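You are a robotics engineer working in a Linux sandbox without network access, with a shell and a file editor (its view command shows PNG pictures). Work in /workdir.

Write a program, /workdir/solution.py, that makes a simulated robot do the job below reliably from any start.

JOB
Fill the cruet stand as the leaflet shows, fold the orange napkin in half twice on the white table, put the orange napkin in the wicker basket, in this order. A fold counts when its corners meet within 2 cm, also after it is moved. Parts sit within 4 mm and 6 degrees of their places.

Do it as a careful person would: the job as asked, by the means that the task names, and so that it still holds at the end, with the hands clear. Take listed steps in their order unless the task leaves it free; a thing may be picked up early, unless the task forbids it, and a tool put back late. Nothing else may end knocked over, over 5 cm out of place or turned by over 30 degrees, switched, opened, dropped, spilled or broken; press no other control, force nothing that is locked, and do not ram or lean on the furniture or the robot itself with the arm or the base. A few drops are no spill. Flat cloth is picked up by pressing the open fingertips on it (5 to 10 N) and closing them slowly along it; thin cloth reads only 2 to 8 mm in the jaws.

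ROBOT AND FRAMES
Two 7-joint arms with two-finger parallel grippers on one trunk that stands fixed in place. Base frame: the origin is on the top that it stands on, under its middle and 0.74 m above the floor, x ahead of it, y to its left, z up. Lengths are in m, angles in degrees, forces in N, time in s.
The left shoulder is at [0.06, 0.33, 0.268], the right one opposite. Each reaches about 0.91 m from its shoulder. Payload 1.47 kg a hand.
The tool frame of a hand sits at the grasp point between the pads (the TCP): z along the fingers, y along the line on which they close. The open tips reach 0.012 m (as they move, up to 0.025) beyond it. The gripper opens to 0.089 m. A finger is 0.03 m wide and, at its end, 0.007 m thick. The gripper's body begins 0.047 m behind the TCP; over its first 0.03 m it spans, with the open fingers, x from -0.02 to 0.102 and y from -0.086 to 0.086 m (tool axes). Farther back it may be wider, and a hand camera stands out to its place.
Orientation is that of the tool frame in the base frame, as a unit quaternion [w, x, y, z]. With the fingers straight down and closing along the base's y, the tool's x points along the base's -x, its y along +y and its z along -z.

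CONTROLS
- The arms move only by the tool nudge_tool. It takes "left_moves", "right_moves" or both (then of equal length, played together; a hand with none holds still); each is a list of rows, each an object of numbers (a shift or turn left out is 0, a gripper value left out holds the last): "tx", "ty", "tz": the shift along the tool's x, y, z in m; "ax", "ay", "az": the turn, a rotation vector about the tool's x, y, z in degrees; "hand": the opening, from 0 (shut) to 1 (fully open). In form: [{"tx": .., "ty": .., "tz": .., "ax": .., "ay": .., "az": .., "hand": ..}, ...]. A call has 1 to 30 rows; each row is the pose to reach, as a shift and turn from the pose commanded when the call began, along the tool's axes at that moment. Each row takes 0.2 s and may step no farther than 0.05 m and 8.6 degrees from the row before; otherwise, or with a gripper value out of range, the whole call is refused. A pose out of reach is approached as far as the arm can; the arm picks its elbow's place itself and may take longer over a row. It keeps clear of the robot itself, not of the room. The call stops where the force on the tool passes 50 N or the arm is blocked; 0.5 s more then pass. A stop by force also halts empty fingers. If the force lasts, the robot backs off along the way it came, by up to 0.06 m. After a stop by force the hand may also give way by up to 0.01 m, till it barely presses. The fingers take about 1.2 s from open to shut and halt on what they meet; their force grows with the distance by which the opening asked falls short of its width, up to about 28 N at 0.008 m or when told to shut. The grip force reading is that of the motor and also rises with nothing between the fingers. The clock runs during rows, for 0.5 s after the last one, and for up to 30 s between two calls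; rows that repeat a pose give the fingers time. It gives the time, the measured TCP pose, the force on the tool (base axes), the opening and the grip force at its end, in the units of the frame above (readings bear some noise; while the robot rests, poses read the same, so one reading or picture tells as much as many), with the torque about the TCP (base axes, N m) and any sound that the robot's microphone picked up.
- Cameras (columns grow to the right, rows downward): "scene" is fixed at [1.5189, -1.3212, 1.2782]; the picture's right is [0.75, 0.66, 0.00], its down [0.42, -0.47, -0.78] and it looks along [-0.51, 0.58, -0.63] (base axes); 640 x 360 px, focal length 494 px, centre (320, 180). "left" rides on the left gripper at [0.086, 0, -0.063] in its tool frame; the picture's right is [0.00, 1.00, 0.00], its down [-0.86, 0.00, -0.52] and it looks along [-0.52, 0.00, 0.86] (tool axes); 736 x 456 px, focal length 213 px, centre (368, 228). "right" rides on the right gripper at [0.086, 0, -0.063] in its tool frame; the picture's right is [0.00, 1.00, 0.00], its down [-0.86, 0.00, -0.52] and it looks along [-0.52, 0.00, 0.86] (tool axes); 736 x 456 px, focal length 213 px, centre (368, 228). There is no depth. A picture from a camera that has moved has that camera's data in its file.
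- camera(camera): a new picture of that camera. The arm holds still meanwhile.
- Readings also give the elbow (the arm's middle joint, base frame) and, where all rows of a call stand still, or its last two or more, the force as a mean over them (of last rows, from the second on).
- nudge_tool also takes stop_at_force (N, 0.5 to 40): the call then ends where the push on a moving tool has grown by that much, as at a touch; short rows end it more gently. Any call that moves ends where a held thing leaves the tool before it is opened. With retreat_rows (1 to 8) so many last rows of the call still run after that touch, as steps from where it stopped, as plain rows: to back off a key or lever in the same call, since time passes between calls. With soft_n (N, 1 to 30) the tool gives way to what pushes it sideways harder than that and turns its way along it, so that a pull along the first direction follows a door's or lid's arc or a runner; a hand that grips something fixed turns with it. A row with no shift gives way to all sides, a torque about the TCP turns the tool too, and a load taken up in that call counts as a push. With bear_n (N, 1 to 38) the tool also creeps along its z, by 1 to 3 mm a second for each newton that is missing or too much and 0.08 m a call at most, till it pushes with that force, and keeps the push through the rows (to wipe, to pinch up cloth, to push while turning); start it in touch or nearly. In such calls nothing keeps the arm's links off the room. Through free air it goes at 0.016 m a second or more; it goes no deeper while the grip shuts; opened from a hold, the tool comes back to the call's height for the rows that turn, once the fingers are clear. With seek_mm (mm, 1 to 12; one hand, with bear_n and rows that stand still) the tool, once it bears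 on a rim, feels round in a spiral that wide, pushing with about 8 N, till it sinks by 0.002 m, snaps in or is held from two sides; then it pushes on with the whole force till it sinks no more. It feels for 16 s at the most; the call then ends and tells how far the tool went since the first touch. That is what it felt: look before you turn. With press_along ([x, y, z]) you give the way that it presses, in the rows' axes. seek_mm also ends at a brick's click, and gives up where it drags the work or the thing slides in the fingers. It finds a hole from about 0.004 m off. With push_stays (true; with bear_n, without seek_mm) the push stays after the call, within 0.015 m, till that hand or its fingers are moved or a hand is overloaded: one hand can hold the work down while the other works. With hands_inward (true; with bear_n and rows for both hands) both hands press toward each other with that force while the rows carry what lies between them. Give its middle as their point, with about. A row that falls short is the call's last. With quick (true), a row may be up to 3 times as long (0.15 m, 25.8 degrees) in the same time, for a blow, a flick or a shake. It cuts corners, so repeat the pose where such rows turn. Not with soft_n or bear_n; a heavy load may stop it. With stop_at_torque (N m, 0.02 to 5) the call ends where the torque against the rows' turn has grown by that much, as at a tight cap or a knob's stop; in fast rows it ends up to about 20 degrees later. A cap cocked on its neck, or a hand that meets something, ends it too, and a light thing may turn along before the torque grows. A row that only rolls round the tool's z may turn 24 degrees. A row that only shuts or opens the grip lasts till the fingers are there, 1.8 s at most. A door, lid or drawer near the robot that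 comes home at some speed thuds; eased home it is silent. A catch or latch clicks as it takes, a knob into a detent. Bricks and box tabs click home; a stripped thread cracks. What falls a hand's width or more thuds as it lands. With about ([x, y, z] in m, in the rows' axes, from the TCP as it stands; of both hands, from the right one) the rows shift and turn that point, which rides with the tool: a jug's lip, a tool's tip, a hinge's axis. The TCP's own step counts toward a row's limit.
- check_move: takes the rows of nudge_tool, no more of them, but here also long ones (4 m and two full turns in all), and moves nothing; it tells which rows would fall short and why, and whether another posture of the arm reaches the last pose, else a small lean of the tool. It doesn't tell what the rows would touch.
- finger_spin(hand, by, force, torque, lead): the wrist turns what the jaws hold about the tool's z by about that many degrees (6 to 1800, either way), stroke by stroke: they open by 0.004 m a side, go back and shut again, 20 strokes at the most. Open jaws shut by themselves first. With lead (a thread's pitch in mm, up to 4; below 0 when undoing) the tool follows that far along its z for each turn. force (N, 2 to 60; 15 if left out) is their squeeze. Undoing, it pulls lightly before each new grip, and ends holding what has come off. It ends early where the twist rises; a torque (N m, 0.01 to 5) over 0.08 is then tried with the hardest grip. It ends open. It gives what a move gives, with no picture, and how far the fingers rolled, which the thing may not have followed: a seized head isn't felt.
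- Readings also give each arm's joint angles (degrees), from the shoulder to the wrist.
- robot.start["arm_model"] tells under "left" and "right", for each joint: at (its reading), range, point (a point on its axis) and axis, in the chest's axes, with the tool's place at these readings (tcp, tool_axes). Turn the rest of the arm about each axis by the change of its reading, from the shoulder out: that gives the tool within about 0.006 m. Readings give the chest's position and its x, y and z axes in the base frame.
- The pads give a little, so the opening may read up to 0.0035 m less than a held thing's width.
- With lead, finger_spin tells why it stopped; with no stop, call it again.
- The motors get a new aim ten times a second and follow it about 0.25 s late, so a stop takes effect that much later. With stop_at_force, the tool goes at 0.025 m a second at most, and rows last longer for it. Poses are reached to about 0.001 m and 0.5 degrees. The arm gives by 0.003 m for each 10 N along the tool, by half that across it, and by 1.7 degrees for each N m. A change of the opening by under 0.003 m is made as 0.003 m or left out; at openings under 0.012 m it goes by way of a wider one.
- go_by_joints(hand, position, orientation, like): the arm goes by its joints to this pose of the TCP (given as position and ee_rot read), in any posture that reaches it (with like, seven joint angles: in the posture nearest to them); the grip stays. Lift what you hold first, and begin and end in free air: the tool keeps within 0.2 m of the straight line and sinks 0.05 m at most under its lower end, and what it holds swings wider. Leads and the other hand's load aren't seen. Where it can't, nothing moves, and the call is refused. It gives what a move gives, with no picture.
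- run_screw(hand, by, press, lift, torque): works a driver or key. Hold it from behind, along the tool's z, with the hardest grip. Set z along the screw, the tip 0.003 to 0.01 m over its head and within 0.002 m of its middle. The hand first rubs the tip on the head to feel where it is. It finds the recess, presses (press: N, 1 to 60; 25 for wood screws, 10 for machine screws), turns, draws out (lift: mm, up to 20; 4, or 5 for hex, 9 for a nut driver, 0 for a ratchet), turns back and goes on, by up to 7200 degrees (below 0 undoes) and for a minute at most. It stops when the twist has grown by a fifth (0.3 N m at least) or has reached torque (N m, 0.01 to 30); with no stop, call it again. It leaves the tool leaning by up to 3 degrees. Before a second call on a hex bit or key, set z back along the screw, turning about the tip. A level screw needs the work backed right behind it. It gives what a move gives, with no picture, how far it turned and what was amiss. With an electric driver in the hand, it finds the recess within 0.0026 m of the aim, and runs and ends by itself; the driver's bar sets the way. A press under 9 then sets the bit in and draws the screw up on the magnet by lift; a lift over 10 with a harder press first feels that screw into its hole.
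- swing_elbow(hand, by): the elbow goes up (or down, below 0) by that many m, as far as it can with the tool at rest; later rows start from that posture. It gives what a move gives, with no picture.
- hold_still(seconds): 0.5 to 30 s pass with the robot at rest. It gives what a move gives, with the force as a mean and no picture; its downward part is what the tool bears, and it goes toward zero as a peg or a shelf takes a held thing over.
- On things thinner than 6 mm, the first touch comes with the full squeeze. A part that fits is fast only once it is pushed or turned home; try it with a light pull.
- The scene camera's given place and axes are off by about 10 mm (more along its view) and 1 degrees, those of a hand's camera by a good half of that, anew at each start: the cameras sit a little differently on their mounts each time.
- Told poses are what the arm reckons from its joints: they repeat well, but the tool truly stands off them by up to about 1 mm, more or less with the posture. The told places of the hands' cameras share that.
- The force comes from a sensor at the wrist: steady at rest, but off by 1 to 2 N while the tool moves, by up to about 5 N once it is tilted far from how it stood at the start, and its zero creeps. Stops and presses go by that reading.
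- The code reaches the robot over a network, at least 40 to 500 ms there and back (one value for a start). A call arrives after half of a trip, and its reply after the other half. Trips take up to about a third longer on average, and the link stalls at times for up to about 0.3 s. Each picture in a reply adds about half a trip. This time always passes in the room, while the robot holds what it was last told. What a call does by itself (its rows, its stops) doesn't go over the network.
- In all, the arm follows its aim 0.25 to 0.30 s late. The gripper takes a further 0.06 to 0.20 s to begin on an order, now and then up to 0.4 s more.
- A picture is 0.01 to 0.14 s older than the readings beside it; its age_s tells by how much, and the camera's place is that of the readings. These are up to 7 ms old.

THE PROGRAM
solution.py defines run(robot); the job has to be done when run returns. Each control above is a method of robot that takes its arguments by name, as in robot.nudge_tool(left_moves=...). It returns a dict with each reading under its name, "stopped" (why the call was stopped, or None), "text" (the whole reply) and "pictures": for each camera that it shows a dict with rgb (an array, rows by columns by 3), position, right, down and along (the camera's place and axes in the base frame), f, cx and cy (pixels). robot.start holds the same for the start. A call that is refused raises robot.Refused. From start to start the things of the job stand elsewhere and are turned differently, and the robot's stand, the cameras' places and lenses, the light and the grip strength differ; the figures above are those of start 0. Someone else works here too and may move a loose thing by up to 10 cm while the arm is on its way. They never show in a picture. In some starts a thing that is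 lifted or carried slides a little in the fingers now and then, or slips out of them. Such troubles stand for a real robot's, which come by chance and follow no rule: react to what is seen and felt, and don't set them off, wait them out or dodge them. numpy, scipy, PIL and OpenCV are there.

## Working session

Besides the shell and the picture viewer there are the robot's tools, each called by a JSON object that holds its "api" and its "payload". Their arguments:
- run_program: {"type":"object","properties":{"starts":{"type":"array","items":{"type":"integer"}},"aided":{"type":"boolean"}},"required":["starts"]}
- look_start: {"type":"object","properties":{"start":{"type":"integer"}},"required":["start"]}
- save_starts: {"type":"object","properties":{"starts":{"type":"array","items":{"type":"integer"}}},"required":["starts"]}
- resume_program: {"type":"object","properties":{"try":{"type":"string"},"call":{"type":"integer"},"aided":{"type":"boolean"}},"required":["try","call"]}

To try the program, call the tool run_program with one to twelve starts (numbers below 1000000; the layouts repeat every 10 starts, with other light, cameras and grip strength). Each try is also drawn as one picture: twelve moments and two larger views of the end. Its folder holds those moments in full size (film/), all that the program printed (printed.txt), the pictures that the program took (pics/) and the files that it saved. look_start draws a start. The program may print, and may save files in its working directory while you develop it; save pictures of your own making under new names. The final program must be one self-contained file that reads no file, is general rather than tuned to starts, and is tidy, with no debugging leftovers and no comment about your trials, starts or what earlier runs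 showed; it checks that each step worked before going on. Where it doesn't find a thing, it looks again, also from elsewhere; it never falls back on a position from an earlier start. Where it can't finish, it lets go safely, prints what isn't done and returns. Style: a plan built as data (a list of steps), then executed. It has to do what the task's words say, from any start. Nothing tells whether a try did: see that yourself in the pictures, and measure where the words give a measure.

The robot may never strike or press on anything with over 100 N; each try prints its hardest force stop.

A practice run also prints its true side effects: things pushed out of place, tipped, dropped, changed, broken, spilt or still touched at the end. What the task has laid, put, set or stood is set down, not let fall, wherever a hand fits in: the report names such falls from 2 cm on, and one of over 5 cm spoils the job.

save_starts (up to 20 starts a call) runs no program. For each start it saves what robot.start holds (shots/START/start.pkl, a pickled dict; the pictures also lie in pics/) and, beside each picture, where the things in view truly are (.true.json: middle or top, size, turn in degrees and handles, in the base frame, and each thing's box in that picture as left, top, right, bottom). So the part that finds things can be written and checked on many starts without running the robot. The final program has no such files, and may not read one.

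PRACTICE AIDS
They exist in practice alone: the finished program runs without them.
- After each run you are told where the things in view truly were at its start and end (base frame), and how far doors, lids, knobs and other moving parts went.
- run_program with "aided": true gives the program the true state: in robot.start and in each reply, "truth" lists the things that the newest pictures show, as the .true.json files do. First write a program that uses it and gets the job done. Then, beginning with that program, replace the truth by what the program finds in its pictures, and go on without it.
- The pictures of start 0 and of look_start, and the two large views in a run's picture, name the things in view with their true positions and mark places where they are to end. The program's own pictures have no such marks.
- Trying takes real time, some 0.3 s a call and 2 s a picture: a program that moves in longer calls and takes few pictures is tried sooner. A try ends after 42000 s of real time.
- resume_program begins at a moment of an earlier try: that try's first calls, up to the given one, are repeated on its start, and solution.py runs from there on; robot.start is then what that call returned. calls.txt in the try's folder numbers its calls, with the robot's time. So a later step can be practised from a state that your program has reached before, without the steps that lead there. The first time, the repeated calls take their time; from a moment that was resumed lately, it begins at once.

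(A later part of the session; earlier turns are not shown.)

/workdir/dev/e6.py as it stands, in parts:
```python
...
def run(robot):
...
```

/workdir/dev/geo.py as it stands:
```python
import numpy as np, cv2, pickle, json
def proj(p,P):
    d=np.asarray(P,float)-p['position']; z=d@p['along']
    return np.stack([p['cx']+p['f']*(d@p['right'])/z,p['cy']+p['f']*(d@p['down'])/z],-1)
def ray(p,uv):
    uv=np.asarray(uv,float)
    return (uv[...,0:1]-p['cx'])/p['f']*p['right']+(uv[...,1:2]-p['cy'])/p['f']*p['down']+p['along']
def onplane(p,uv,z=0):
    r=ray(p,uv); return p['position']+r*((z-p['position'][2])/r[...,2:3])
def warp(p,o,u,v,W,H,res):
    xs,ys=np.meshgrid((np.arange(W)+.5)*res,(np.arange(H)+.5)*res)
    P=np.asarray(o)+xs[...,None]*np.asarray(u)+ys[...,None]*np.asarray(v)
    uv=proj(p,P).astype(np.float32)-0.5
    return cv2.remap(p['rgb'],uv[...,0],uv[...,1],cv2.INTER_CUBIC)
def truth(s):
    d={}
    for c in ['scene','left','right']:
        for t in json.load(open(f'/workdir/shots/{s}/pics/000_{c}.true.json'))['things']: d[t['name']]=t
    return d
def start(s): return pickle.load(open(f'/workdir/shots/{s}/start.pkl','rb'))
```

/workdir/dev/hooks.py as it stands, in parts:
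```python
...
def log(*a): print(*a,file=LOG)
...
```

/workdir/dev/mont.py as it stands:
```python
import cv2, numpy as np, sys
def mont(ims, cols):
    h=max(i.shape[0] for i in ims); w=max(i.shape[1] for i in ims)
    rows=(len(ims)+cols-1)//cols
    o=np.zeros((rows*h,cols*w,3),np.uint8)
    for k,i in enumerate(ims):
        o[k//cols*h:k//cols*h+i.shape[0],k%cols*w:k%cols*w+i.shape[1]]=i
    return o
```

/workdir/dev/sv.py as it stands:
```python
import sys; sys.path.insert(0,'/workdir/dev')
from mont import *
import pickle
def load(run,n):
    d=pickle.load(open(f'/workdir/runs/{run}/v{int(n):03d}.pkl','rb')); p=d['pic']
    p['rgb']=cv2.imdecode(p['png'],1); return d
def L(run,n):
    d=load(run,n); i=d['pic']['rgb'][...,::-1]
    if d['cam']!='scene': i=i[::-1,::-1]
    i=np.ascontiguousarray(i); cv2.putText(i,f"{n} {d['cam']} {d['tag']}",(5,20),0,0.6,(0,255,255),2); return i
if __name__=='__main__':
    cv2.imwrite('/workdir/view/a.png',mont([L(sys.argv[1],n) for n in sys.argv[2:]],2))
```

```bash
cd /workdir; cat > dev/mock.py <<'EOF'
import sys, os; sys.path.insert(0,'/workdir/dev'); sys.path.insert(0,'/workdir')
from geo import *
from scipy.spatial.transform import Rotation as Rot
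class Mock:
    class Refused(Exception): pass
    def __init__(s,k):
        s.start=start(k); s.start['truth']=list(truth(k).values()); s.st={a:b for a,b in s.start.items() if a not in('pictures','truth')}; s.st['stopped']=None; s.st['text']=''
    def nudge_tool(s,left_moves=None,right_moves=None,**kw):
        for h,rows in (('left',left_moves),('right',right_moves)):
            if not rows: continue
            assert len(rows)<=30
            w,x,y,z=s.st[h+'_ee_rot']; R=Rot.from_quat([x,y,z,w]); p=np.array(s.st[h+'_position']); lt=np.zeros(3); lr=Rot.identity()
            for r in rows:
                t=np.array([r.get(k,0) for k in('tx','ty','tz')]); q=Rot.from_rotvec([r.get(k,0) for k in('ax','ay','az')],degrees=True)
                assert np.linalg.norm(t-lt)<=0.05 and np.degrees((lr.inv()*q).magnitude())<=8.6,(t,lt); lt,lr=t,q
                if 'hand' in r: assert 0<=r['hand']<=1; s.st[h+'_opening']=max(0.002,r['hand']*0.089)
            s.st[h+'_position']=(p+R.apply(t)).round(4).tolist(); x,y,z,w=(R*q).as_quat(); s.st[h+'_ee_rot']=[w,x,y,z]; s.st['time_s']+=0.2*len(rows)+0.5
        return dict(s.st)
    def camera(s,camera): return {'pictures':{camera:s.start['pictures'][camera]},'truth':s.start['truth']}
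    def swing_elbow(s,**k): return dict(s.st)
    def hold_still(s,**k): return dict(s.st)
if __name__=='__main__':
    os.makedirs('/tmp/mock',exist_ok=True); os.chdir('/tmp/mock')
    import solution
    if len(sys.argv)>2: solution.within_reach=lambda *a,**k: True
    solution.run(Mock(int(sys.argv[1])))
EOF
python dev/mock.py 7 1; tail -2 /tmp/mock/log.txt | cut -c1-200; for s in 7 6 2 1 9 5; do python dev/mock.py $s | tail -1; done
```

```text
{'op': 0.04, 'ins': 0.018, 'rel': 'press', 'F': 7}
 pinch 0.002 0.002
fold1 [-342, -9] [-342, -9]
 pinch 0.002 0.002
fold2 [-342, -9] [-357, 334] [-15, 343]
 pinch 0.002 0.002
basket [-342, -9] [-357, 334] [-15, 343]
77 pic v030 scene c:done
c:done own [[0.836, 0.179, 0.001], [0.821, 0.522, 0.001], [0.479, 0.513, 0.001], [0.494, 0.17, 0.001]] out [[0.479, 0.513, 0.001], [0.494, 0.17, 0.001], [0.836, 0.179, 0.001], [0.821, 0.522, 0.001]] 0
TROUBLE f1:laid right cannot reach [0.92495288 0.20491109 0.115     ]
TROUBLE f1:laid right cannot reach [0.87578462 0.25460177 0.115     ]
TROUBLE f1:laid right cannot reach [0.89348737 0.10545879 0.115     ]
TROUBLE f1:laid right cannot reach [0.88807968 0.30073971 0.115     ]
TROUBLE f1:laid right cannot reach [0.86340541 0.06613442 0.115     ]
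TROUBLE f1:laid right cannot reach [0.92469607 0.22232225 0.115     ]
```

{"api": "run_program", "payload": {"starts": [7,17,6,16,2,1,9,5], "aided": true}}

```text
start 7: the program ran to its end; ended at 117 s after 70 calls; force stops 0; side effects: none; picture: runs/008_start7/film.png
truly, at the start (base frame, m): cruet stand middle [0.485, -0.145, 0.082], turned 90.0 degrees; table oil bottle middle [0.654, -0.334, 0.068], turned 94.0 degrees; green sauce bottle middle [0.744, -0.328, 0.068], turned 94.0 degrees; table vinegar bottle middle [0.565, -0.341, 0.068], turned 94.0 degrees; table salt shaker middle [0.625, -0.412, 0.037], turned 94.0 degrees; table pepper shaker middle [0.764, -0.402, 0.037], turned 94.0 degrees; table paprika shaker middle [0.555, -0.416, 0.037], turned 94.0 degrees; toothpick holder middle [0.694, -0.407, 0.037], turned 94.0 degrees; orange napkin middle [0.653, 0.349, 0.0], its own corners [[0.836, 0.179, 0.001], [0.821, 0.522, 0.001], [0.479, 0.513, 0.001], [0.494, 0.17, 0.001]], 100% lying open; white table top [0.39, -0.025, 0.0], turned 90.0 degrees; wicker basket inside top [0.694, -0.009, 0.004], turned 88.0 degrees
truly, at the end (base frame, m): cruet stand middle [0.485, -0.145, 0.082], turned 90.0 degrees; table oil bottle middle [0.654, -0.334, 0.068], turned 94.0 degrees; green sauce bottle middle [0.744, -0.328, 0.068], turned 94.0 degrees; table vinegar bottle middle [0.565, -0.341, 0.068], turned 94.0 degrees; table salt shaker middle [0.625, -0.412, 0.037], turned 94.0 degrees; table pepper shaker middle [0.764, -0.402, 0.037], turned 94.0 degrees; table paprika shaker middle [0.555, -0.416, 0.037], turned 94.0 degrees; toothpick holder middle [0.694, -0.407, 0.037], turned 94.0 degrees; orange napkin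 middle [0.706, 0.034, 0.022], its own corners [[0.621, -0.085, 0.029], [0.644, 0.11, 0.044], [0.722, 0.083, 0.013], [0.606, -0.073, 0.014]], 30% lying open; white table top [0.39, -0.025, 0.0], turned 90.0 degrees; wicker basket inside top [0.694, -0.009, 0.004], turned 88.0 degrees; wicker basket middle [0.694, -0.009, 0.019], turned 88.0 degrees; brown cruet tray middle [0.657, -0.367, 0.006], turned 94.0 degrees
truly, parts that move: burger press plunger slides from 0 (shut) to 85 (open) mm: -0 at the start, -0 to -0 on the way, -0 at the end; salad spinner lid turns from 0 (shut) to 105 (open) degrees: -0 at the start, -0 to -0 on the way, -0 at the end; salad spinner basket turns from 0 (shut) to 360 (open) degrees: -0 at the start, -0 to -0 on the way, -0 at the end; salad spinner crank turns from 0 (shut) to 360 (open) degrees: -0 at the start, -0 to -0 on the way, -0 at the end
{'op': 0.04, 'ins': 0.018, 'rel': 'press', 'F': 7}
 pinch 0.002 0.002
fold1 [4, 4] [-11, -9]
 pinch 0.006 0.0088
fold2 [-9, -4] [-24, 18] [30, -13]
 pinch 0.0028 0.002
basket [-15, 12] [101, 168] [23, 195]

start 17: the program ran to its end; ended at 32 s after 15 calls; force stops 0; side effects: basket napkin is still touched; picture: runs/008_start17/film.png
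truly, at the start (base frame, m): cruet stand middle [0.485, -0.145, 0.082], turned 90.0 degrees; table oil bottle middle [0.654, -0.334, 0.068], turned 94.0 degrees; green sauce bottle middle [0.744, -0.328, 0.068], turned 94.0 degrees; table vinegar bottle middle [0.565, -0.341, 0.068], turned 94.0 degrees; table salt shaker middle [0.625, -0.412, 0.037], turned 94.0 degrees; table pepper shaker middle [0.764, -0.402, 0.037], turned 94.0 degrees; table paprika shaker middle [0.555, -0.416, 0.037], turned 94.0 degrees; toothpick holder middle [0.694, -0.407, 0.037], turned 94.0 degrees; orange napkin middle [0.653, 0.349, 0.0], its own corners [[0.836, 0.179, 0.001], [0.821, 0.522, 0.001], [0.479, 0.513, 0.001], [0.494, 0.17, 0.001]], 100% lying open; white table top [0.39, -0.025, 0.0], turned 90.0 degrees; wicker basket inside top [0.694, -0.009, 0.004], turned 88.0 degrees; cruet leaflet middle [0.227, -0.361, 0.133], turned 92.0 degrees
truly, at the end (base frame, m): cruet stand middle [0.485, -0.145, 0.082], turned 90.0 degrees; table oil bottle middle [0.654, -0.334, 0.068], turned 94.0 degrees; green sauce bottle middle [0.744, -0.328, 0.068], turned 94.0 degrees; table vinegar bottle middle [0.565, -0.341, 0.068], turned 94.0 degrees; table salt shaker middle [0.625, -0.412, 0.037], turned 94.0 degrees; table pepper shaker middle [0.764, -0.402, 0.037], turned 94.0 degrees; table paprika shaker middle [0.555, -0.416, 0.037], turned 94.0 degrees; toothpick holder middle [0.694, -0.407, 0.037], turned 94.0 degrees; orange napkin middle [0.621, 0.332, 0.006], its own corners [[0.796, 0.156, 0.001], [0.791, 0.499, 0.001], [0.451, 0.496, 0.001], [0.498, 0.17, 0.055]], 97% lying open; white table top [0.39, -0.025, 0.0], turned 90.0 degrees; wicker basket inside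 top [0.694, -0.009, 0.004], turned 88.0 degrees; wicker basket middle [0.694, -0.009, 0.019], turned 88.0 degrees; burger press plunger middle [0.49, 0.72, 0.302], slid to -0.0 (shut 0.0, open 0.085); salad spinner basket middle [0.2, 0.755, 0.169], turned to -0.0 degrees (shut 0.0, open 360.0); salad spinner middle [0.191, 0.755, 0.187], turned 90.0 degrees; salad spinner lid middle [0.205, 0.755, 0.255], turned to -0.0 degrees (shut 0.0, open 105.0)
truly, parts that move: burger press plunger slides from 0 (shut) to 85 (open) mm: -0 at the start, -0 to -0 on the way, -0 at the end; salad spinner lid turns from 0 (shut) to 105 (open) degrees: -0 at the start, -0 to -0 on the way, -0 at the end; salad spinner basket turns from 0 (shut) to 360 (open) degrees: -0 at the start, -0 to -0 on the way, -0 at the end
{'op': 0.05, 'ins': 0.022, 'rel': 'press', 'F': 7}
 pinch 0.0024 0.0088
TROUBLE f1:pinched stopped in row 3 (left hand): the held thing left the tool; the commanded pose is now the measured one

start 6: the program ran to its end; ended at 127 s after 71 calls; force stops 0; side effects: none; picture: runs/008_start6/film.png
truly, at the start (base frame, m): cruet stand middle [0.485, -0.145, 0.082], turned 90.0 degrees; table oil bottle middle [0.662, -0.338, 0.068], turned 80.0 degrees; green sauce bottle middle [0.75, -0.353, 0.068], turned 80.0 degrees; table vinegar bottle middle [0.573, -0.323, 0.068], turned 80.0 degrees; table salt shaker middle [0.615, -0.406, 0.037], turned 80.0 degrees; table pepper shaker middle [0.753, -0.429, 0.037], turned 80.0 degrees; table paprika shaker middle [0.546, -0.395, 0.037], turned 80.0 degrees; toothpick holder middle [0.684, -0.418, 0.037], turned 80.0 degrees; orange napkin middle [0.582, 0.348, 0.0], its own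 corners [[0.793, 0.213, 0.001], [0.716, 0.548, 0.001], [0.381, 0.478, 0.001], [0.458, 0.143, 0.001]], 100% lying open; white table top [0.39, -0.025, 0.0], turned 90.0 degrees; wicker basket inside top [0.693, -0.042, 0.004], turned 92.0 degrees; cruet leaflet middle [0.254, -0.394, 0.133], turned 90.0 degrees
truly, at the end (base frame, m): cruet stand middle [0.485, -0.145, 0.082], turned 90.0 degrees; table oil bottle middle [0.662, -0.338, 0.068], turned 80.0 degrees; green sauce bottle middle [0.75, -0.353, 0.068], turned 80.0 degrees; table vinegar bottle middle [0.573, -0.323, 0.068], turned 80.0 degrees; table salt shaker middle [0.615, -0.406, 0.037], turned 80.0 degrees; table pepper shaker middle [0.753, -0.429, 0.037], turned 80.0 degrees; table paprika shaker middle [0.546, -0.395, 0.037], turned 80.0 degrees; toothpick holder middle [0.684, -0.418, 0.037], turned 80.0 degrees; orange napkin middle [0.715, 0.022, 0.019], its own corners [[0.672, -0.098, 0.005], [0.721, 0.154, 0.001], [0.73, 0.052, 0.012], [0.639, -0.108, 0.005]], 38% lying open; white table top [0.39, -0.025, 0.0], turned 90.0 degrees; wicker basket inside top [0.693, -0.042, 0.004], turned 92.0 degrees; wicker basket middle [0.693, -0.042, 0.019], turned 92.0 degrees; brown cruet tray middle [0.656, -0.371, 0.006], turned 80.0 degrees
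truly, parts that move: burger press plunger slides from 0 (shut) to 85 (open) mm: -0 at the start, -0 to -0 on the way, -0 at the end; salad spinner lid turns from 0 (shut) to 105 (open) degrees: -0 at the start, -0 to -0 on the way, -0 at the end; salad spinner basket turns from 0 (shut) to 360 (open) degrees: -0 at the start, -0 to -0 on the way, -0 at the end; salad spinner crank turns from 0 (shut) to 360 (open) degrees: -0 at the start, -0 to -0 on the way, -0 at the end
{'op': 0.04, 'ins': 0.018, 'rel': 'air', 'F': 7}
 pinch 0.002 0.002
fold1 [6, 4] [-25, -5]
 pinch 0.0073 0.0033
fold2 [5, 4] [-36, 27] [27, -8]
 pinch 0.002 0.0015
basket [-33, -10] [58, 150] [49, 252]

start 16: the program ran to its end; ended at 137 s after 71 calls; force stops 0; side effects: none; picture: runs/008_start16/film.png
truly, at the start (base frame, m): cruet stand middle [0.485, -0.145, 0.082], turned 90.0 degrees; table oil bottle middle [0.662, -0.338, 0.068], turned 80.0 degrees; green sauce bottle middle [0.751, -0.353, 0.068], turned 80.0 degrees; table vinegar bottle middle [0.573, -0.323, 0.068], turned 80.0 degrees; table salt shaker middle [0.615, -0.406, 0.037], turned 80.0 degrees; table pepper shaker middle [0.753, -0.429, 0.037], turned 80.0 degrees; table paprika shaker middle [0.546, -0.394, 0.037], turned 80.0 degrees; toothpick holder middle [0.684, -0.418, 0.037], turned 80.0 degrees; orange napkin middle [0.582, 0.348, 0.0], its own corners [[0.793, 0.213, 0.001], [0.716, 0.548, 0.001], [0.381, 0.478, 0.001], [0.458, 0.143, 0.001]], 100% lying open; white table top [0.39, -0.025, 0.0], turned 90.0 degrees; wicker basket inside top [0.693, -0.042, 0.004], turned 92.0 degrees; cruet leaflet middle [0.254, -0.394, 0.133], turned 90.0 degrees
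truly, at the end (base frame, m): cruet stand middle [0.485, -0.145, 0.082], turned 90.0 degrees; table oil bottle middle [0.662, -0.338, 0.068], turned 80.0 degrees; green sauce bottle middle [0.751, -0.353, 0.068], turned 80.0 degrees; table vinegar bottle middle [0.573, -0.323, 0.068], turned 80.0 degrees; table salt shaker middle [0.615, -0.406, 0.037], turned 80.0 degrees; table pepper shaker middle [0.753, -0.429, 0.037], turned 80.0 degrees; table paprika shaker middle [0.546, -0.394, 0.037], turned 80.0 degrees; toothpick holder middle [0.684, -0.418, 0.037], turned 80.0 degrees; orange napkin middle [0.716, 0.007, 0.023], its own corners [[0.692, -0.078, 0.005], [0.769, 0.143, 0.001], [0.729, 0.051, 0.005], [0.67, -0.098, 0.012]], 33% lying open; white table top [0.39, -0.025, 0.0], turned 90.0 degrees; wicker basket inside top [0.693, -0.042, 0.004], turned 92.0 degrees; wicker basket middle [0.693, -0.042, 0.019], turned 92.0 degrees; brown cruet tray middle [0.656, -0.37, 0.006], turned 80.0 degrees
truly, parts that move: burger press plunger slides from 0 (shut) to 85 (open) mm: -0 at the start, -0 to -0 on the way, -0 at the end; salad spinner lid turns from 0 (shut) to 105 (open) degrees: -0 at the start, -0 to -0 on the way, -0 at the end; salad spinner basket turns from 0 (shut) to 360 (open) degrees: -0 at the start, -0 to -0 on the way, -0 at the end
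{'op': 0.05, 'ins': 0.015, 'rel': 'air', 'F': 9}
 pinch 0.0019 0.0019
fold1 [15, 6] [-38, -5]
 pinch 0.0029 0.0031
fold2 [-87, 4] [-162, 26] [1, -42]
 pinch 0.0019 0.0024
basket [-22, -20] [37, 129] [77, 221]

start 2: the program ran to its end; ended at 126 s after 69 calls; force stops 0; side effects: none; picture: runs/008_start2/film.png
truly, at the start (base frame, m): cruet stand middle [0.485, -0.249, 0.082], turned 91.0 degrees; table oil bottle middle [0.639, -0.441, 0.068], turned 93.0 degrees; green sauce bottle middle [0.729, -0.436, 0.068], turned 93.0 degrees; table vinegar bottle middle [0.549, -0.446, 0.068], turned 93.0 degrees; table salt shaker middle [0.608, -0.518, 0.037], turned 93.0 degrees; table pepper shaker middle [0.748, -0.51, 0.037], turned 93.0 degrees; table paprika shaker middle [0.538, -0.521, 0.037], turned 93.0 degrees; toothpick holder middle [0.678, -0.514, 0.037], turned 93.0 degrees; orange napkin middle [0.619, 0.246, 0.0], its own corners [[0.805, 0.078, 0.001], [0.784, 0.421, 0.001], [0.442, 0.407, 0.001], [0.463, 0.064, 0.001]], 100% lying open; white table top [0.39, -0.125, 0.0], turned 90.0 degrees; wicker basket inside top [0.699, -0.117, 0.004], turned 88.0 degrees; cruet leaflet middle [0.239, -0.46, 0.133], turned 93.0 degrees; wicker basket middle [0.699, -0.117, 0.019], turned 88.0 degrees
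truly, at the end (base frame, m): cruet stand middle [0.485, -0.249, 0.082], turned 91.0 degrees; table oil bottle middle [0.639, -0.441, 0.068], turned 93.0 degrees; green sauce bottle middle [0.729, -0.436, 0.068], turned 93.0 degrees; table vinegar bottle middle [0.549, -0.446, 0.068], turned 93.0 degrees; table salt shaker middle [0.608, -0.518, 0.037], turned 93.0 degrees; table pepper shaker middle [0.748, -0.51, 0.037], turned 93.0 degrees; table paprika shaker middle [0.538, -0.521, 0.037], turned 93.0 degrees; toothpick holder middle [0.678, -0.514, 0.037], turned 93.0 degrees; orange napkin middle [0.714, -0.092, 0.025], its own corners [[0.628, -0.208, 0.019], [0.66, -0.005, 0.014], [0.717, 0.013, 0.052], [0.627, -0.188, 0.005]], 31% lying open; white table top [0.39, -0.125, 0.0], turned 90.0 degrees; wicker basket inside top [0.699, -0.117, 0.004], turned 88.0 degrees; wicker basket middle [0.699, -0.117, 0.019], turned 88.0 degrees; brown cruet tray middle [0.641, -0.474, 0.006], turned 93.0 degrees
truly, parts that move: burger press plunger slides from 0 (shut) to 85 (open) mm: -0 at the start, -0 to -0 on the way, -0 at the end; salad spinner lid turns from 0 (shut) to 105 (open) degrees: -0 at the start, -0 to -0 on the way, -0 at the end; salad spinner basket turns from 0 (shut) to 360 (open) degrees: -0 at the start, -0 to -0 on the way, -0 at the end
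{'op': 0.05, 'ins': 0.028, 'rel': 'press', 'F': 9}
 pinch 0.0019 0.0048
fold1 [-4, 11] [16, -11]
 pinch 0.0029 0.0031
fold2 [-1, 1] [6, 22] [6, -18]
 pinch 0.0125 0.0043
basket [-1, 20] [89, 221] [32, 203]

start 1: the program ran to its end; ended at 143 s after 71 calls; force stops 0; side effects: none; picture: runs/008_start1/film.png
truly, at the start (base frame, m): cruet stand middle [0.485, -0.045, 0.082], turned 90.0 degrees; table oil bottle middle [0.684, -0.261, 0.068], turned 88.0 degrees; green sauce bottle middle [0.774, -0.265, 0.068], turned 88.0 degrees; table vinegar bottle middle [0.594, -0.257, 0.068], turned 88.0 degrees; table salt shaker middle [0.646, -0.334, 0.037], turned 88.0 degrees; table pepper shaker middle [0.785, -0.34, 0.037], turned 88.0 degrees; table paprika shaker middle [0.576, -0.331, 0.037], turned 88.0 degrees; toothpick holder middle [0.716, -0.337, 0.037], turned 88.0 degrees; orange napkin middle [0.612, 0.437, 0.0], its own corners [[0.8, 0.272, 0.001], [0.774, 0.615, 0.001], [0.433, 0.595, 0.001], [0.459, 0.252, 0.001]], 100% lying open; white table top [0.39, 0.075, 0.0], turned 90.0 degrees; wicker basket inside top [0.693, 0.087, 0.004], turned 91.0 degrees; cruet leaflet middle [0.27, -0.297, 0.133], turned 90.0 degrees
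truly, at the end (base frame, m): cruet stand middle [0.485, -0.045, 0.082], turned 90.0 degrees; table oil bottle middle [0.684, -0.261, 0.068], turned 88.0 degrees; green sauce bottle middle [0.774, -0.265, 0.068], turned 88.0 degrees; table vinegar bottle middle [0.594, -0.257, 0.068], turned 88.0 degrees; table salt shaker middle [0.646, -0.334, 0.037], turned 88.0 degrees; table pepper shaker middle [0.785, -0.34, 0.037], turned 88.0 degrees; table paprika shaker middle [0.576, -0.331, 0.037], turned 88.0 degrees; toothpick holder middle [0.716, -0.337, 0.037], turned 88.0 degrees; orange napkin middle [0.671, 0.085, 0.022], its own corners [[0.667, 0.032, 0.005], [0.707, 0.086, 0.005], [0.711, 0.105, 0.005], [0.666, -0.008, 0.005]], 18% lying open; white table top [0.39, 0.075, 0.0], turned 90.0 degrees; wicker basket inside top [0.693, 0.087, 0.004], turned 90.0 degrees; wicker basket middle [0.693, 0.087, 0.019], turned 90.0 degrees; brown cruet tray middle [0.682, -0.294, 0.006], turned 88.0 degrees
truly, parts that move: burger press plunger slides from 0 (shut) to 85 (open) mm: -0 at the start, -0 to -0 on the way, -0 at the end; salad spinner lid turns from 0 (shut) to 105 (open) degrees: -0 at the start, -0 to -0 on the way, -0 at the end; salad spinner basket turns from 0 (shut) to 360 (open) degrees: -0 at the start, -0 to -0 on the way, -0 at the end
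{'op': 0.06, 'ins': 0.02, 'rel': 'press', 'F': 7}
 pinch 0.0021 0.0119
fold1 [13, 3] [-17, -9]
 pinch 0.0115 0.0032
fold2 [-74, -62] [-204, 17] [-22, -74]
 pinch 0.0032 0.0035
basket [-1, -40] [44, 73] [40, 54]

start 9: the program ran to its end; ended at 81 s after 48 calls; force stops 0; side effects: none; picture: runs/008_start9/film.png
truly, at the start (base frame, m): cruet stand middle [0.464, -0.236, 0.082], turned 92.0 degrees; table oil bottle middle [0.669, -0.44, 0.068], turned 94.0 degrees; green sauce bottle middle [0.759, -0.433, 0.068], turned 94.0 degrees; table vinegar bottle middle [0.579, -0.446, 0.068], turned 94.0 degrees; table salt shaker middle [0.639, -0.517, 0.037], turned 94.0 degrees; table pepper shaker middle [0.779, -0.507, 0.037], turned 94.0 degrees; table paprika shaker middle [0.57, -0.522, 0.037], turned 94.0 degrees; toothpick holder middle [0.709, -0.512, 0.037], turned 94.0 degrees; orange napkin middle [0.611, 0.243, 0.0], its own corners [[0.772, 0.051, 0.001], [0.798, 0.394, 0.001], [0.458, 0.427, 0.001], [0.432, 0.084, 0.001]], 100% lying open; white table top [0.39, -0.125, 0.0], turned 90.0 degrees; wicker basket inside top [0.706, -0.089, 0.004], turned 88.0 degrees; cruet leaflet middle [0.261, -0.465, 0.133], turned 93.0 degrees
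truly, at the end (base frame, m): cruet stand middle [0.464, -0.236, 0.082], turned 92.0 degrees; table oil bottle middle [0.669, -0.44, 0.068], turned 94.0 degrees; green sauce bottle middle [0.759, -0.433, 0.068], turned 94.0 degrees; table vinegar bottle middle [0.579, -0.446, 0.068], turned 94.0 degrees; table salt shaker middle [0.639, -0.517, 0.037], turned 94.0 degrees; table pepper shaker middle [0.779, -0.507, 0.037], turned 94.0 degrees; table paprika shaker middle [0.57, -0.522, 0.037], turned 94.0 degrees; toothpick holder middle [0.709, -0.512, 0.037], turned 94.0 degrees; orange napkin middle [0.428, 0.163, 0.003], its own corners [[0.361, -0.004, 0.001], [0.369, 0.334, 0.001], [0.367, 0.323, 0.002], [0.418, 0.002, 0.002]], 45% lying open; white table top [0.39, -0.125, 0.0], turned 90.0 degrees; wicker basket inside top [0.706, -0.089, 0.004], turned 88.0 degrees; burger press plunger middle [0.49, 0.62, 0.302], slid to -0.0 (shut 0.0, open 0.085); wicker basket middle [0.706, -0.089, 0.019], turned 88.0 degrees; salad spinner basket middle [0.2, 0.655, 0.169], turned to -0.0 degrees (shut 0.0, open 360.0); salad spinner middle [0.191, 0.655, 0.187], turned 90.0 degrees; salad spinner lid middle [0.205, 0.655, 0.255], turned to -0.0 degrees (shut 0.0, open 105.0)
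truly, parts that move: burger press plunger slides from 0 (shut) to 85 (open) mm: -0 at the start, -0 to -0 on the way, -0 at the end; salad spinner lid turns from 0 (shut) to 105 (open) degrees: -0 at the start, -0 to -0 on the way, -0 at the end; salad spinner basket turns from 0 (shut) to 360 (open) degrees: -0 at the start, -0 to -0 on the way, -0 at the end; salad spinner crank turns from 0 (shut) to 360 (open) degrees: -0 at the start, -0 to -0 on the way, -0 at the end
{'op': 0.04, 'ins': 0.024, 'rel': 'low', 'F': 9}
 pinch 0.0068 0.0
 pinch 0.002 0.002
fold1 [52, 4] [-2, -9]
 pinch 0.0248 0.024
TROUBLE f2:laid right cannot reach [0.389  0.3605 0.025 ]

start 5: the program ran to its end; ended at 34 s after 15 calls; force stops 0; side effects: basket napkin is still touched; picture: runs/008_start5/film.png
truly, at the start (base frame, m): cruet stand middle [0.485, -0.095, 0.082], turned 90.0 degrees; table oil bottle middle [0.651, -0.292, 0.068], turned 80.0 degrees; green sauce bottle middle [0.739, -0.307, 0.068], turned 80.0 degrees; table vinegar bottle middle [0.562, -0.276, 0.068], turned 80.0 degrees; table salt shaker middle [0.603, -0.36, 0.037], turned 80.0 degrees; table pepper shaker middle [0.741, -0.384, 0.037], turned 80.0 degrees; table paprika shaker middle [0.534, -0.348, 0.037], turned 80.0 degrees; toothpick holder middle [0.672, -0.372, 0.037], turned 80.0 degrees; orange napkin middle [0.665, 0.389, 0.0], its own corners [[0.834, 0.204, 0.001], [0.846, 0.547, 0.001], [0.505, 0.567, 0.001], [0.492, 0.223, 0.001]], 100% lying open; white table top [0.39, 0.025, 0.0], turned 90.0 degrees; wicker basket inside top [0.706, -0.007, 0.004], turned 98.0 degrees; cruet leaflet middle [0.249, -0.325, 0.133], turned 100.0 degrees
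truly, at the end (base frame, m): cruet stand middle [0.485, -0.095, 0.082], turned 90.0 degrees; table oil bottle middle [0.651, -0.292, 0.068], turned 80.0 degrees; green sauce bottle middle [0.739, -0.307, 0.068], turned 80.0 degrees; table vinegar bottle middle [0.562, -0.276, 0.068], turned 80.0 degrees; table salt shaker middle [0.603, -0.36, 0.037], turned 80.0 degrees; table pepper shaker middle [0.741, -0.384, 0.037], turned 80.0 degrees; table paprika shaker middle [0.534, -0.348, 0.037], turned 80.0 degrees; toothpick holder middle [0.672, -0.372, 0.037], turned 80.0 degrees; orange napkin middle [0.638, 0.378, 0.003], its own corners [[0.805, 0.193, 0.001], [0.818, 0.537, 0.001], [0.48, 0.551, 0.001], [0.506, 0.222, 0.043]], 100% lying open; white table top [0.39, 0.025, 0.0], turned 90.0 degrees; wicker basket inside top [0.706, -0.007, 0.004], turned 98.0 degrees; wicker basket middle [0.706, -0.007, 0.019], turned 98.0 degrees; burger press plunger middle [0.49, 0.77, 0.302], slid to -0.0 (shut 0.0, open 0.085); mince ball middle [0.515, 0.939, 0.153], turned 90.0 degrees; salad spinner basket middle [0.2, 0.805, 0.169], turned to -0.0 degrees (shut 0.0, open 360.0); salad spinner middle [0.191, 0.805, 0.187], turned 90.0 degrees
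truly, parts that move: burger press plunger slides from 0 (shut) to 85 (open) mm: -0 at the start, -0 to -0 on the way, -0 at the end; salad spinner lid turns from 0 (shut) to 105 (open) degrees: -0 at the start, -0 to -0 on the way, -0 at the end; salad spinner basket turns from 0 (shut) to 360 (open) degrees: -0 at the start, -0 to -0 on the way, -0 at the end; fork drawer slides from 0 (shut) to 352 (open) mm: 0 at the start, 0 to 0 on the way, 0 at the end
{'op': 0.05, 'ins': 0.022, 'rel': 'low', 'F': 5}
 pinch 0.0019 0.0079
TROUBLE f1:pinched stopped in row 3 (left hand): the held thing left the tool; the commanded pose is now the measured one
```

```bash
cd /workdir; cat > dev/own.py <<'EOF'
import sys,re,ast,numpy as np
for run in sys.argv[1:]:
    print('==',run)
    for l in open(f'/workdir/runs/{run}/log.txt'):
        m=re.match(r'(\S+) own (\[\[.*?\]\]) out (\[\[.*?\]\]) (\S+)',l)
        if m: print(f'{m[1]:11s}',' '.join('(%d,%d,%d)'%tuple(np.round(np.array(c)*1000)) for c in ast.literal_eval(m[2])),m[4])
EOF
python dev/own.py 008_start7 008_start2 008_start6 008_start1; python dev/sv.py 008_start2 10 11 14 16 17 19 20 21
```

```text
== 008_start7
start       (836,179,1) (821,522,1) (479,513,1) (494,170,1) 0.002
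f1:pinched  (818,178,1) (803,522,1) (498,513,2) (513,176,2) 0.018
f1:hang     (297,143,38) (291,486,40) (299,491,349) (299,153,346) 0.365
f1:laid     (344,140,1) (339,482,1) (520,492,158) (520,152,157) 0.173
f1:back     (341,138,1) (342,482,1) (356,479,27) (361,143,27) 0.044
f1:done     (368,138,1) (318,477,1) (307,468,1) (372,142,2) 0.019
f2:hover    (368,138,1) (318,477,1) (307,468,1) (372,142,2) 0.019
f2:pinched  (365,157,0) (327,463,1) (309,453,5) (362,157,23) 0.024
f2:hang     (337,108,340) (367,103,34) (329,103,42) (335,110,367) 0.367
f2:laid     (337,330,150) (371,140,1) (320,171,12) (334,330,178) 0.178
f2:back     (341,172,21) (371,140,1) (319,171,10) (339,174,48) 0.048
f2:done     (341,167,1) (371,154,1) (317,185,3) (332,163,10) 0.043
c:hover     (341,167,1) (371,154,1) (317,185,3) (332,163,10) 0.043
c:pinched   (358,160,9) (358,159,0) (321,186,7) (341,168,12) 0.056
c:hang      (773,-98,203) (660,125,28) (749,96,49) (754,-87,195) 0.22
c:laid      (632,-93,22) (645,110,44) (722,84,14) (612,-75,17) 0.081
c:done      (621,-85,29) (644,110,44) (722,83,13) (606,-73,14) 0.077
== 008_start2
start       (805,78,1) (784,421,1) (442,407,1) (463,64,1) 0.002
f1:pinched  (783,73,1) (769,416,1) (464,407,4) (478,69,1) 0.017
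f1:hang     (286,47,39) (290,384,39) (298,397,310) (295,62,312) 0.344
f1:laid     (343,43,1) (332,385,1) (518,395,135) (514,61,138) 0.17
f1:back     (339,40,1) (334,384,1) (357,378,7) (367,48,7) 0.039
f1:done     (340,44,1) (345,388,1) (361,377,2) (336,55,2) 0.023
f2:hover    (340,44,1) (345,388,1) (361,377,2) (336,55,2) 0.023
f2:pinched  (338,81,2) (347,368,1) (364,358,2) (345,80,16) 0.031
f2:hang     (337,21,330) (317,41,44) (333,67,48) (343,21,344) 0.359
f2:laid     (336,240,155) (333,62,1) (335,100,1) (342,240,170) 0.185
f2:back     (331,108,25) (336,59,1) (335,100,1) (336,108,41) 0.055
f2:done     (327,95,3) (333,77,1) (333,117,1) (326,96,5) 0.032
c:hover     (327,95,3) (333,77,1) (333,117,1) (326,96,5) 0.032
c:pinched   (355,88,11) (352,85,12) (354,121,3) (343,103,11) 0.034
c:hang      (776,-213,201) (683,-30,5) (735,13,56) (771,-186,190) 0.232
c:laid      (646,-209,20) (660,-5,14) (715,12,49) (641,-184,6) 0.073
c:done      (628,-208,19) (660,-5,14) (717,13,52) (627,-188,5) 0.07
== 008_start6
start       (793,213,1) (716,548,1) (381,478,1) (458,143,1) 0.002
f1:pinched  (776,208,1) (700,544,1) (401,481,1) (476,152,1) 0.017
f1:hang     (310,142,39) (311,485,38) (300,493,347) (302,152,347) 0.363
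f1:laid     (345,141,1) (341,483,1) (521,492,155) (520,152,155) 0.171
f1:back     (343,140,1) (345,483,1) (366,484,25) (370,144,25) 0.041
f1:done     (343,140,1) (344,483,1) (319,478,1) (349,144,2) 0.018
f2:hover    (343,140,1) (344,483,1) (319,478,1) (349,144,2) 0.018
f2:pinched  (348,161,0) (354,468,1) (315,463,1) (356,161,2) 0.025
f2:hang     (342,110,344) (369,123,34) (319,121,45) (349,110,346) 0.37
f2:laid     (343,329,152) (380,139,1) (317,173,5) (349,328,154) 0.18
f2:back     (348,182,23) (380,139,1) (317,174,5) (355,181,25) 0.055
f2:done     (353,147,1) (380,139,1) (317,174,5) (358,151,4) 0.055
c:hover     (353,147,1) (380,139,1) (317,174,5) (358,151,4) 0.055
c:pinched   (352,151,1) (369,144,0) (316,177,3) (371,156,2) 0.062
c:hang      (675,-99,5) (720,154,1) (741,74,41) (780,-109,169) 0.215
c:laid      (672,-98,5) (721,154,1) (730,53,11) (644,-113,5) 0.066
c:done      (672,-98,5) (721,154,1) (730,52,12) (639,-108,5) 0.061
== 008_start1
start       (800,272,1) (774,615,1) (433,595,1) (459,252,1) 0.002
f1:pinched  (779,273,1) (751,616,1) (452,595,1) (479,259,1) 0.019
f1:hang     (318,155,32) (317,498,42) (296,495,336) (300,157,335) 0.353
f1:laid     (342,153,1) (351,495,1) (515,496,155) (520,156,157) 0.172
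f1:back     (341,153,1) (353,495,1) (366,493,24) (362,153,26) 0.04
f1:done     (363,151,1) (367,494,1) (350,485,1) (376,154,5) 0.024
f2:hover    (363,151,1) (367,494,1) (350,485,1) (376,154,5) 0.024
f2:pinched  (368,170,2) (356,471,1) (339,459,1) (377,169,34) 0.034
f2:hang     (456,66,253) (460,128,9) (325,120,40) (347,110,365) 0.365
f2:laid     (437,277,74) (512,125,9) (315,169,1) (346,329,188) 0.188
f2:back     (520,193,15) (501,116,11) (314,202,1) (418,161,58) 0.058
f2:done     (518,208,12) (496,134,13) (314,225,1) (444,146,1) 0.035
c:hover     (518,208,12) (496,134,13) (314,225,1) (444,146,1) 0.035
c:pinched   (488,214,5) (484,138,1) (335,233,1) (447,144,1) 0.038
c:hang      (797,47,184) (737,103,61) (743,112,73) (763,-8,155) 0.234
c:laid      (651,34,5) (705,86,5) (709,106,5) (664,-11,5) 0.055
c:done      (667,32,5) (707,86,5) (711,105,5) (666,-8,5) 0.056
```

View /workdir/view/a.png

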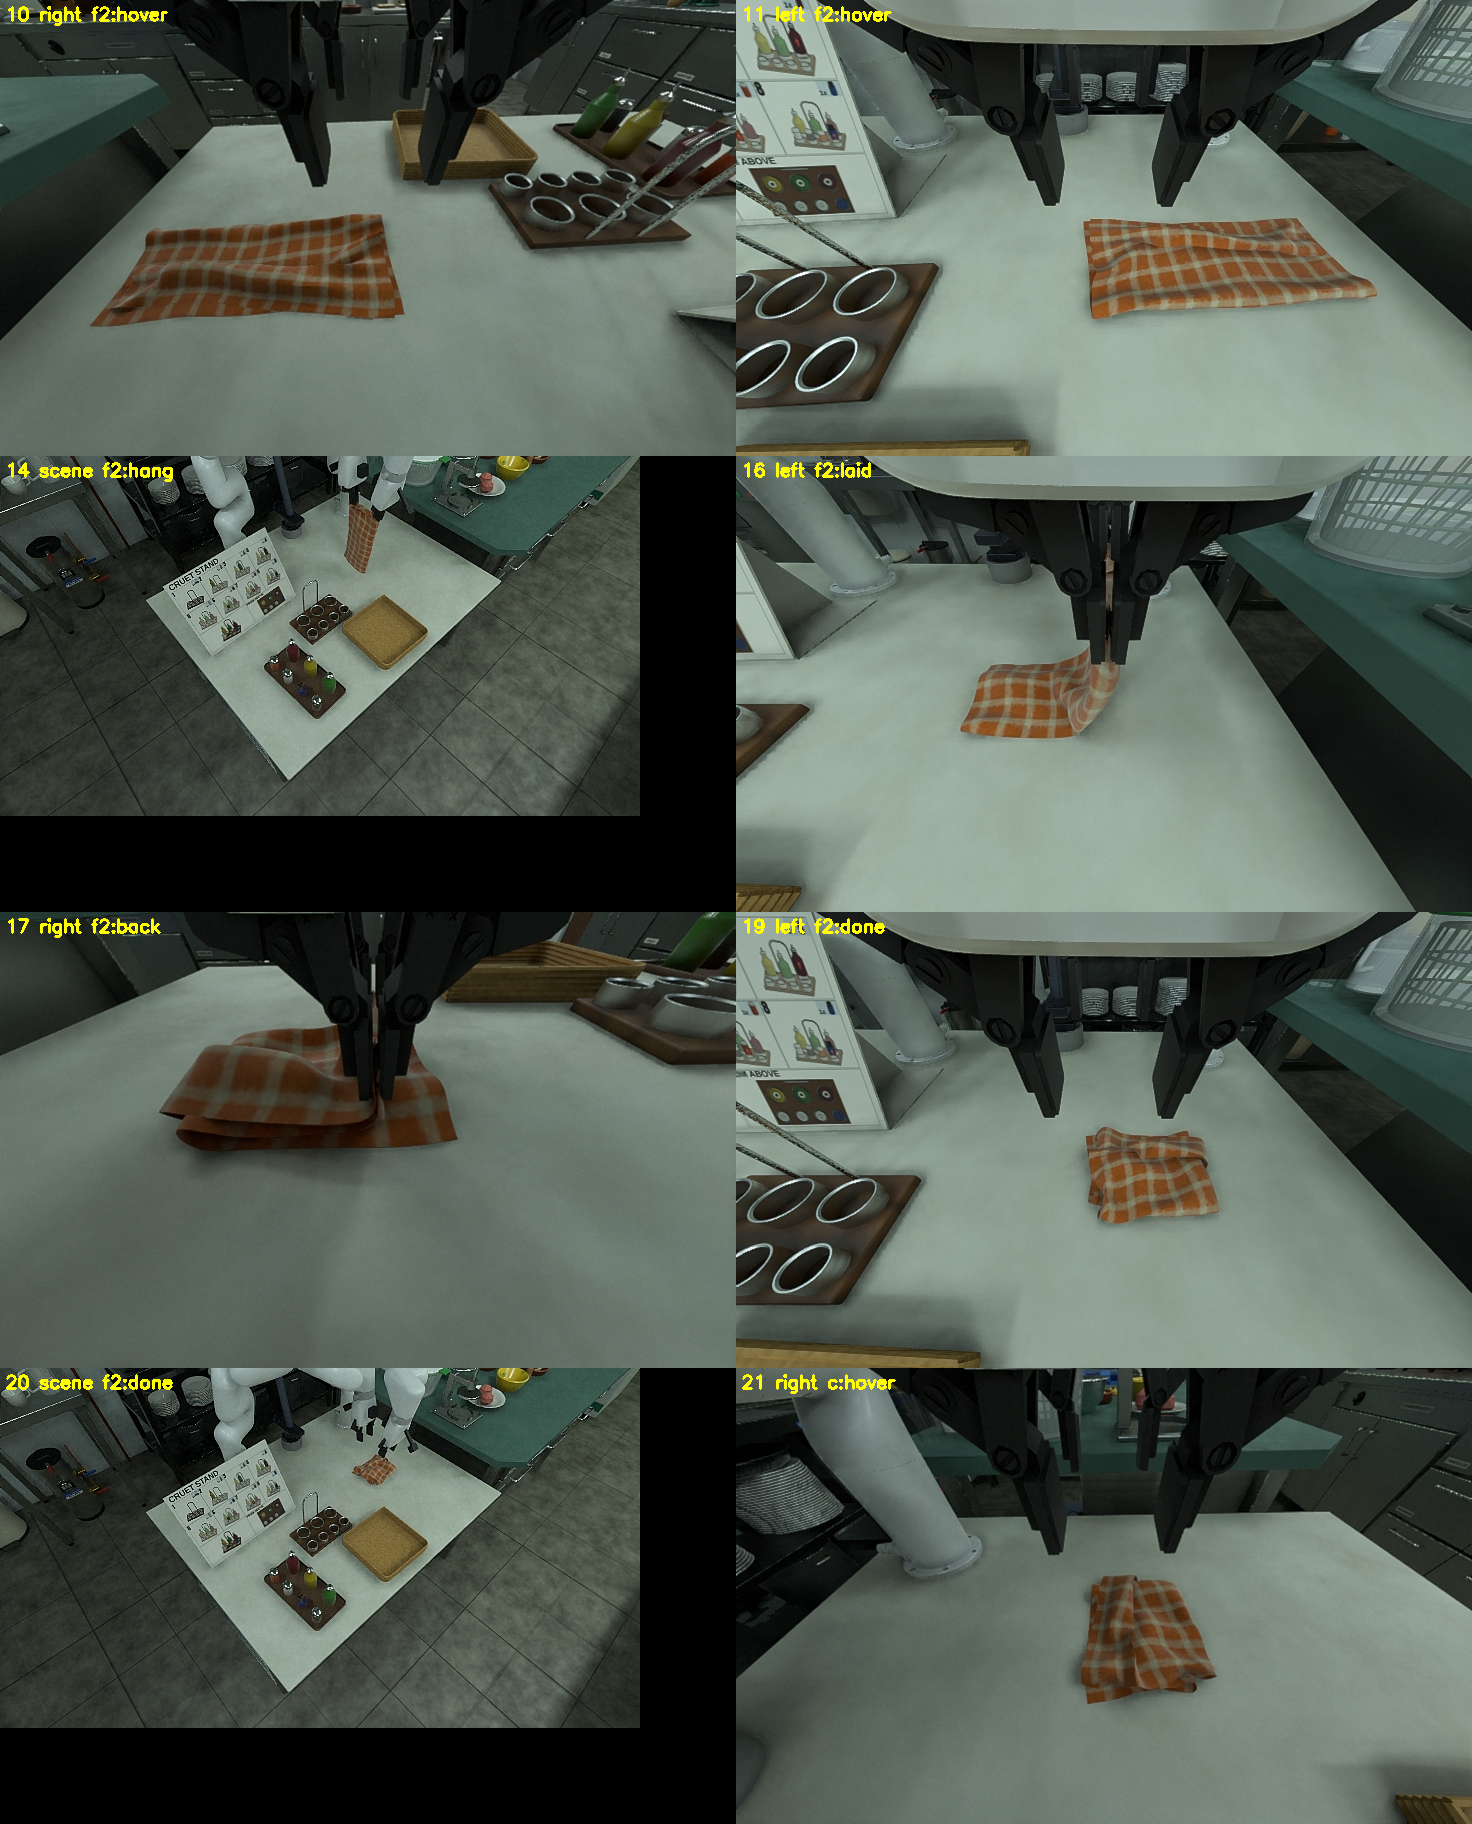

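```bash
cd /workdir; python dev/own.py 008_start16 008_start9 008_start17 008_start5| grep -E "==|f1|start|trouble|f2:pin"; grep -A3 "f1:back own" runs/008_start6/log.txt | cut -c1-330; cat > dev/crop.py <<'EOF'
import sys; sys.path.insert(0,'/workdir/dev')
from sv import *
def C(run,n,box=(60,330,168,568),z=1.2,g=0.75):
    d=load(run,n); i=d['pic']['rgb'][...,::-1]
    if d['cam']!='scene': i=i[::-1,::-1]
    i=i[box[0]:box[1],box[2]:box[3]]
    i=cv2.resize((255*(i/255.)**g).astype(np.uint8),None,fx=z,fy=z,interpolation=cv2.INTER_CUBIC)
    cv2.putText(i,f"{run[-7:]} {n} {d['cam']} {d['tag']}",(5,16),0,0.5,(0,255,255),1); return i
def find(run,tag,cam):
    for l in open(f'/workdir/runs/{run}/log.txt'):
        w=l.split()
        if len(w)>4 and w[1]=='pic' and w[3]==cam and ' '.join(w[4:])==tag: yield int(w[2][1:])
EOF
python - <<'EOF'
import sys; sys.path.insert(0,'dev')
from crop import *
ims=[]
for r in ('008_start6','008_start16'):
    for t,c in (('f1:back','right'),('f1:done','right'),('f1:done','left'),('f2:hover','right'),('f2:hover','left'),('f2:pinched','right')):
        ims.append(C(r,next(find(r,t,c)),(130,456,128,608),1.0))
cv2.imwrite('view/a.png',mont(ims,3))
EOF
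```

```text
== 008_start16
start       (793,213,1) (716,548,1) (381,478,1) (458,143,1) 0.002
f1:pinched  (772,208,1) (697,543,1) (399,480,1) (474,153,2) 0.018
f1:hang     (311,143,35) (310,487,37) (301,491,346) (299,153,343) 0.361
f1:laid     (341,138,1) (336,480,1) (521,489,155) (520,152,156) 0.172
f1:back     (337,136,1) (339,479,1) (357,478,26) (364,141,26) 0.042
f1:done     (337,136,1) (339,479,1) (301,474,1) (352,142,2) 0.018
f2:pinched  (346,132,1) (350,463,1) (303,448,1) (349,157,1) 0.027
== 008_start9
start       (772,51,1) (798,394,1) (458,427,1) (432,84,1) 0.002
f1:pinched  (725,31,1) (767,364,1) (467,407,0) (426,81,1) 0.017
f1:hang     (289,17,70) (289,358,49) (294,383,326) (293,52,305) 0.353
f1:laid     (390,13,1) (354,352,1) (516,386,140) (516,51,123) 0.171
f1:back     (363,2,1) (372,344,1) (386,337,11) (421,8,2) 0.041
f1:done     (361,0,1) (370,339,1) (368,330,1) (413,4,2) 0.034
f2:pinched  (361,1,1) (369,334,1) (367,323,2) (418,7,2) 0.021
trouble     (361,-4,1) (369,334,1) (367,323,2) (418,2,2) 0.027
== 008_start17
start       (836,179,1) (821,522,1) (479,513,1) (494,170,1) 0.002
f1:pinched  (814,178,1) (799,521,1) (496,513,5) (517,177,2) 0.017
trouble     (796,156,1) (791,499,1) (451,496,1) (498,170,55) 0.071
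== 008_start5
start       (834,204,1) (846,547,1) (505,567,1) (492,223,1) 0.002
f1:pinched  (815,207,1) (825,550,1) (521,563,4) (515,229,2) 0.017
trouble     (805,193,1) (818,537,1) (480,551,1) (506,222,43) 0.058
f1:back own [[0.343, 0.14, 0.001], [0.345, 0.483, 0.001], [0.366, 0.484, 0.025], [0.37, 0.144, 0.025]] out [[0.345, 0.483, 0.001], [0.343, 0.14, 0.001], [0.494, 0.15, 0.001], [0.488, 0.489, 0.018]] 0.041
20 38.7 nudge_  L1 [0.3678, 0.462, 0.0455] F[-0.1, -0.4, 0.1] o0.002 g27.9 J[15.4, -4.2, -39.6, 156.5, -6.7, 26.9, -107.6] R1 [0.371, 0.1623, 0.0448] F[0.2, 0.2, 0.1] o0.002 g27.7 J[36.9, 37.3, 24.1, 99.9, -19.6, 47.0, -20.3]  
21 40.6 nudge_  L1 [0.3678, 0.4621, 0.0455] F[-0.1, 0.1, 0.2] o0.0543 g0.0 J[15.4, -4.2, -39.6, 156.5, -6.6, 26.9, -107.6] R1 [0.3711, 0.1622, 0.0446] F[0.2, -0.1, 0.0] o0.0548 g0.0 J[36.9, 37.4, 24.1, 99.9, -19.6, 47.0, -20.4]  
22 41.8 nudge_  L2 [0.3666, 0.4625, 0.0602] F[-0.2, -0.2, -0.1] o0.0543 g0.0 J[14.0, -8.2, -39.2, 156.4, -10.0, 30.1, -105.5] R2 [0.3704, 0.1627, 0.0598] F[-0.1, -0.1, -0.2] o0.0548 g0.0 J[36.9, 35.8, 24.6, 99.6, -19.3, 48.9, -20.8]  
```

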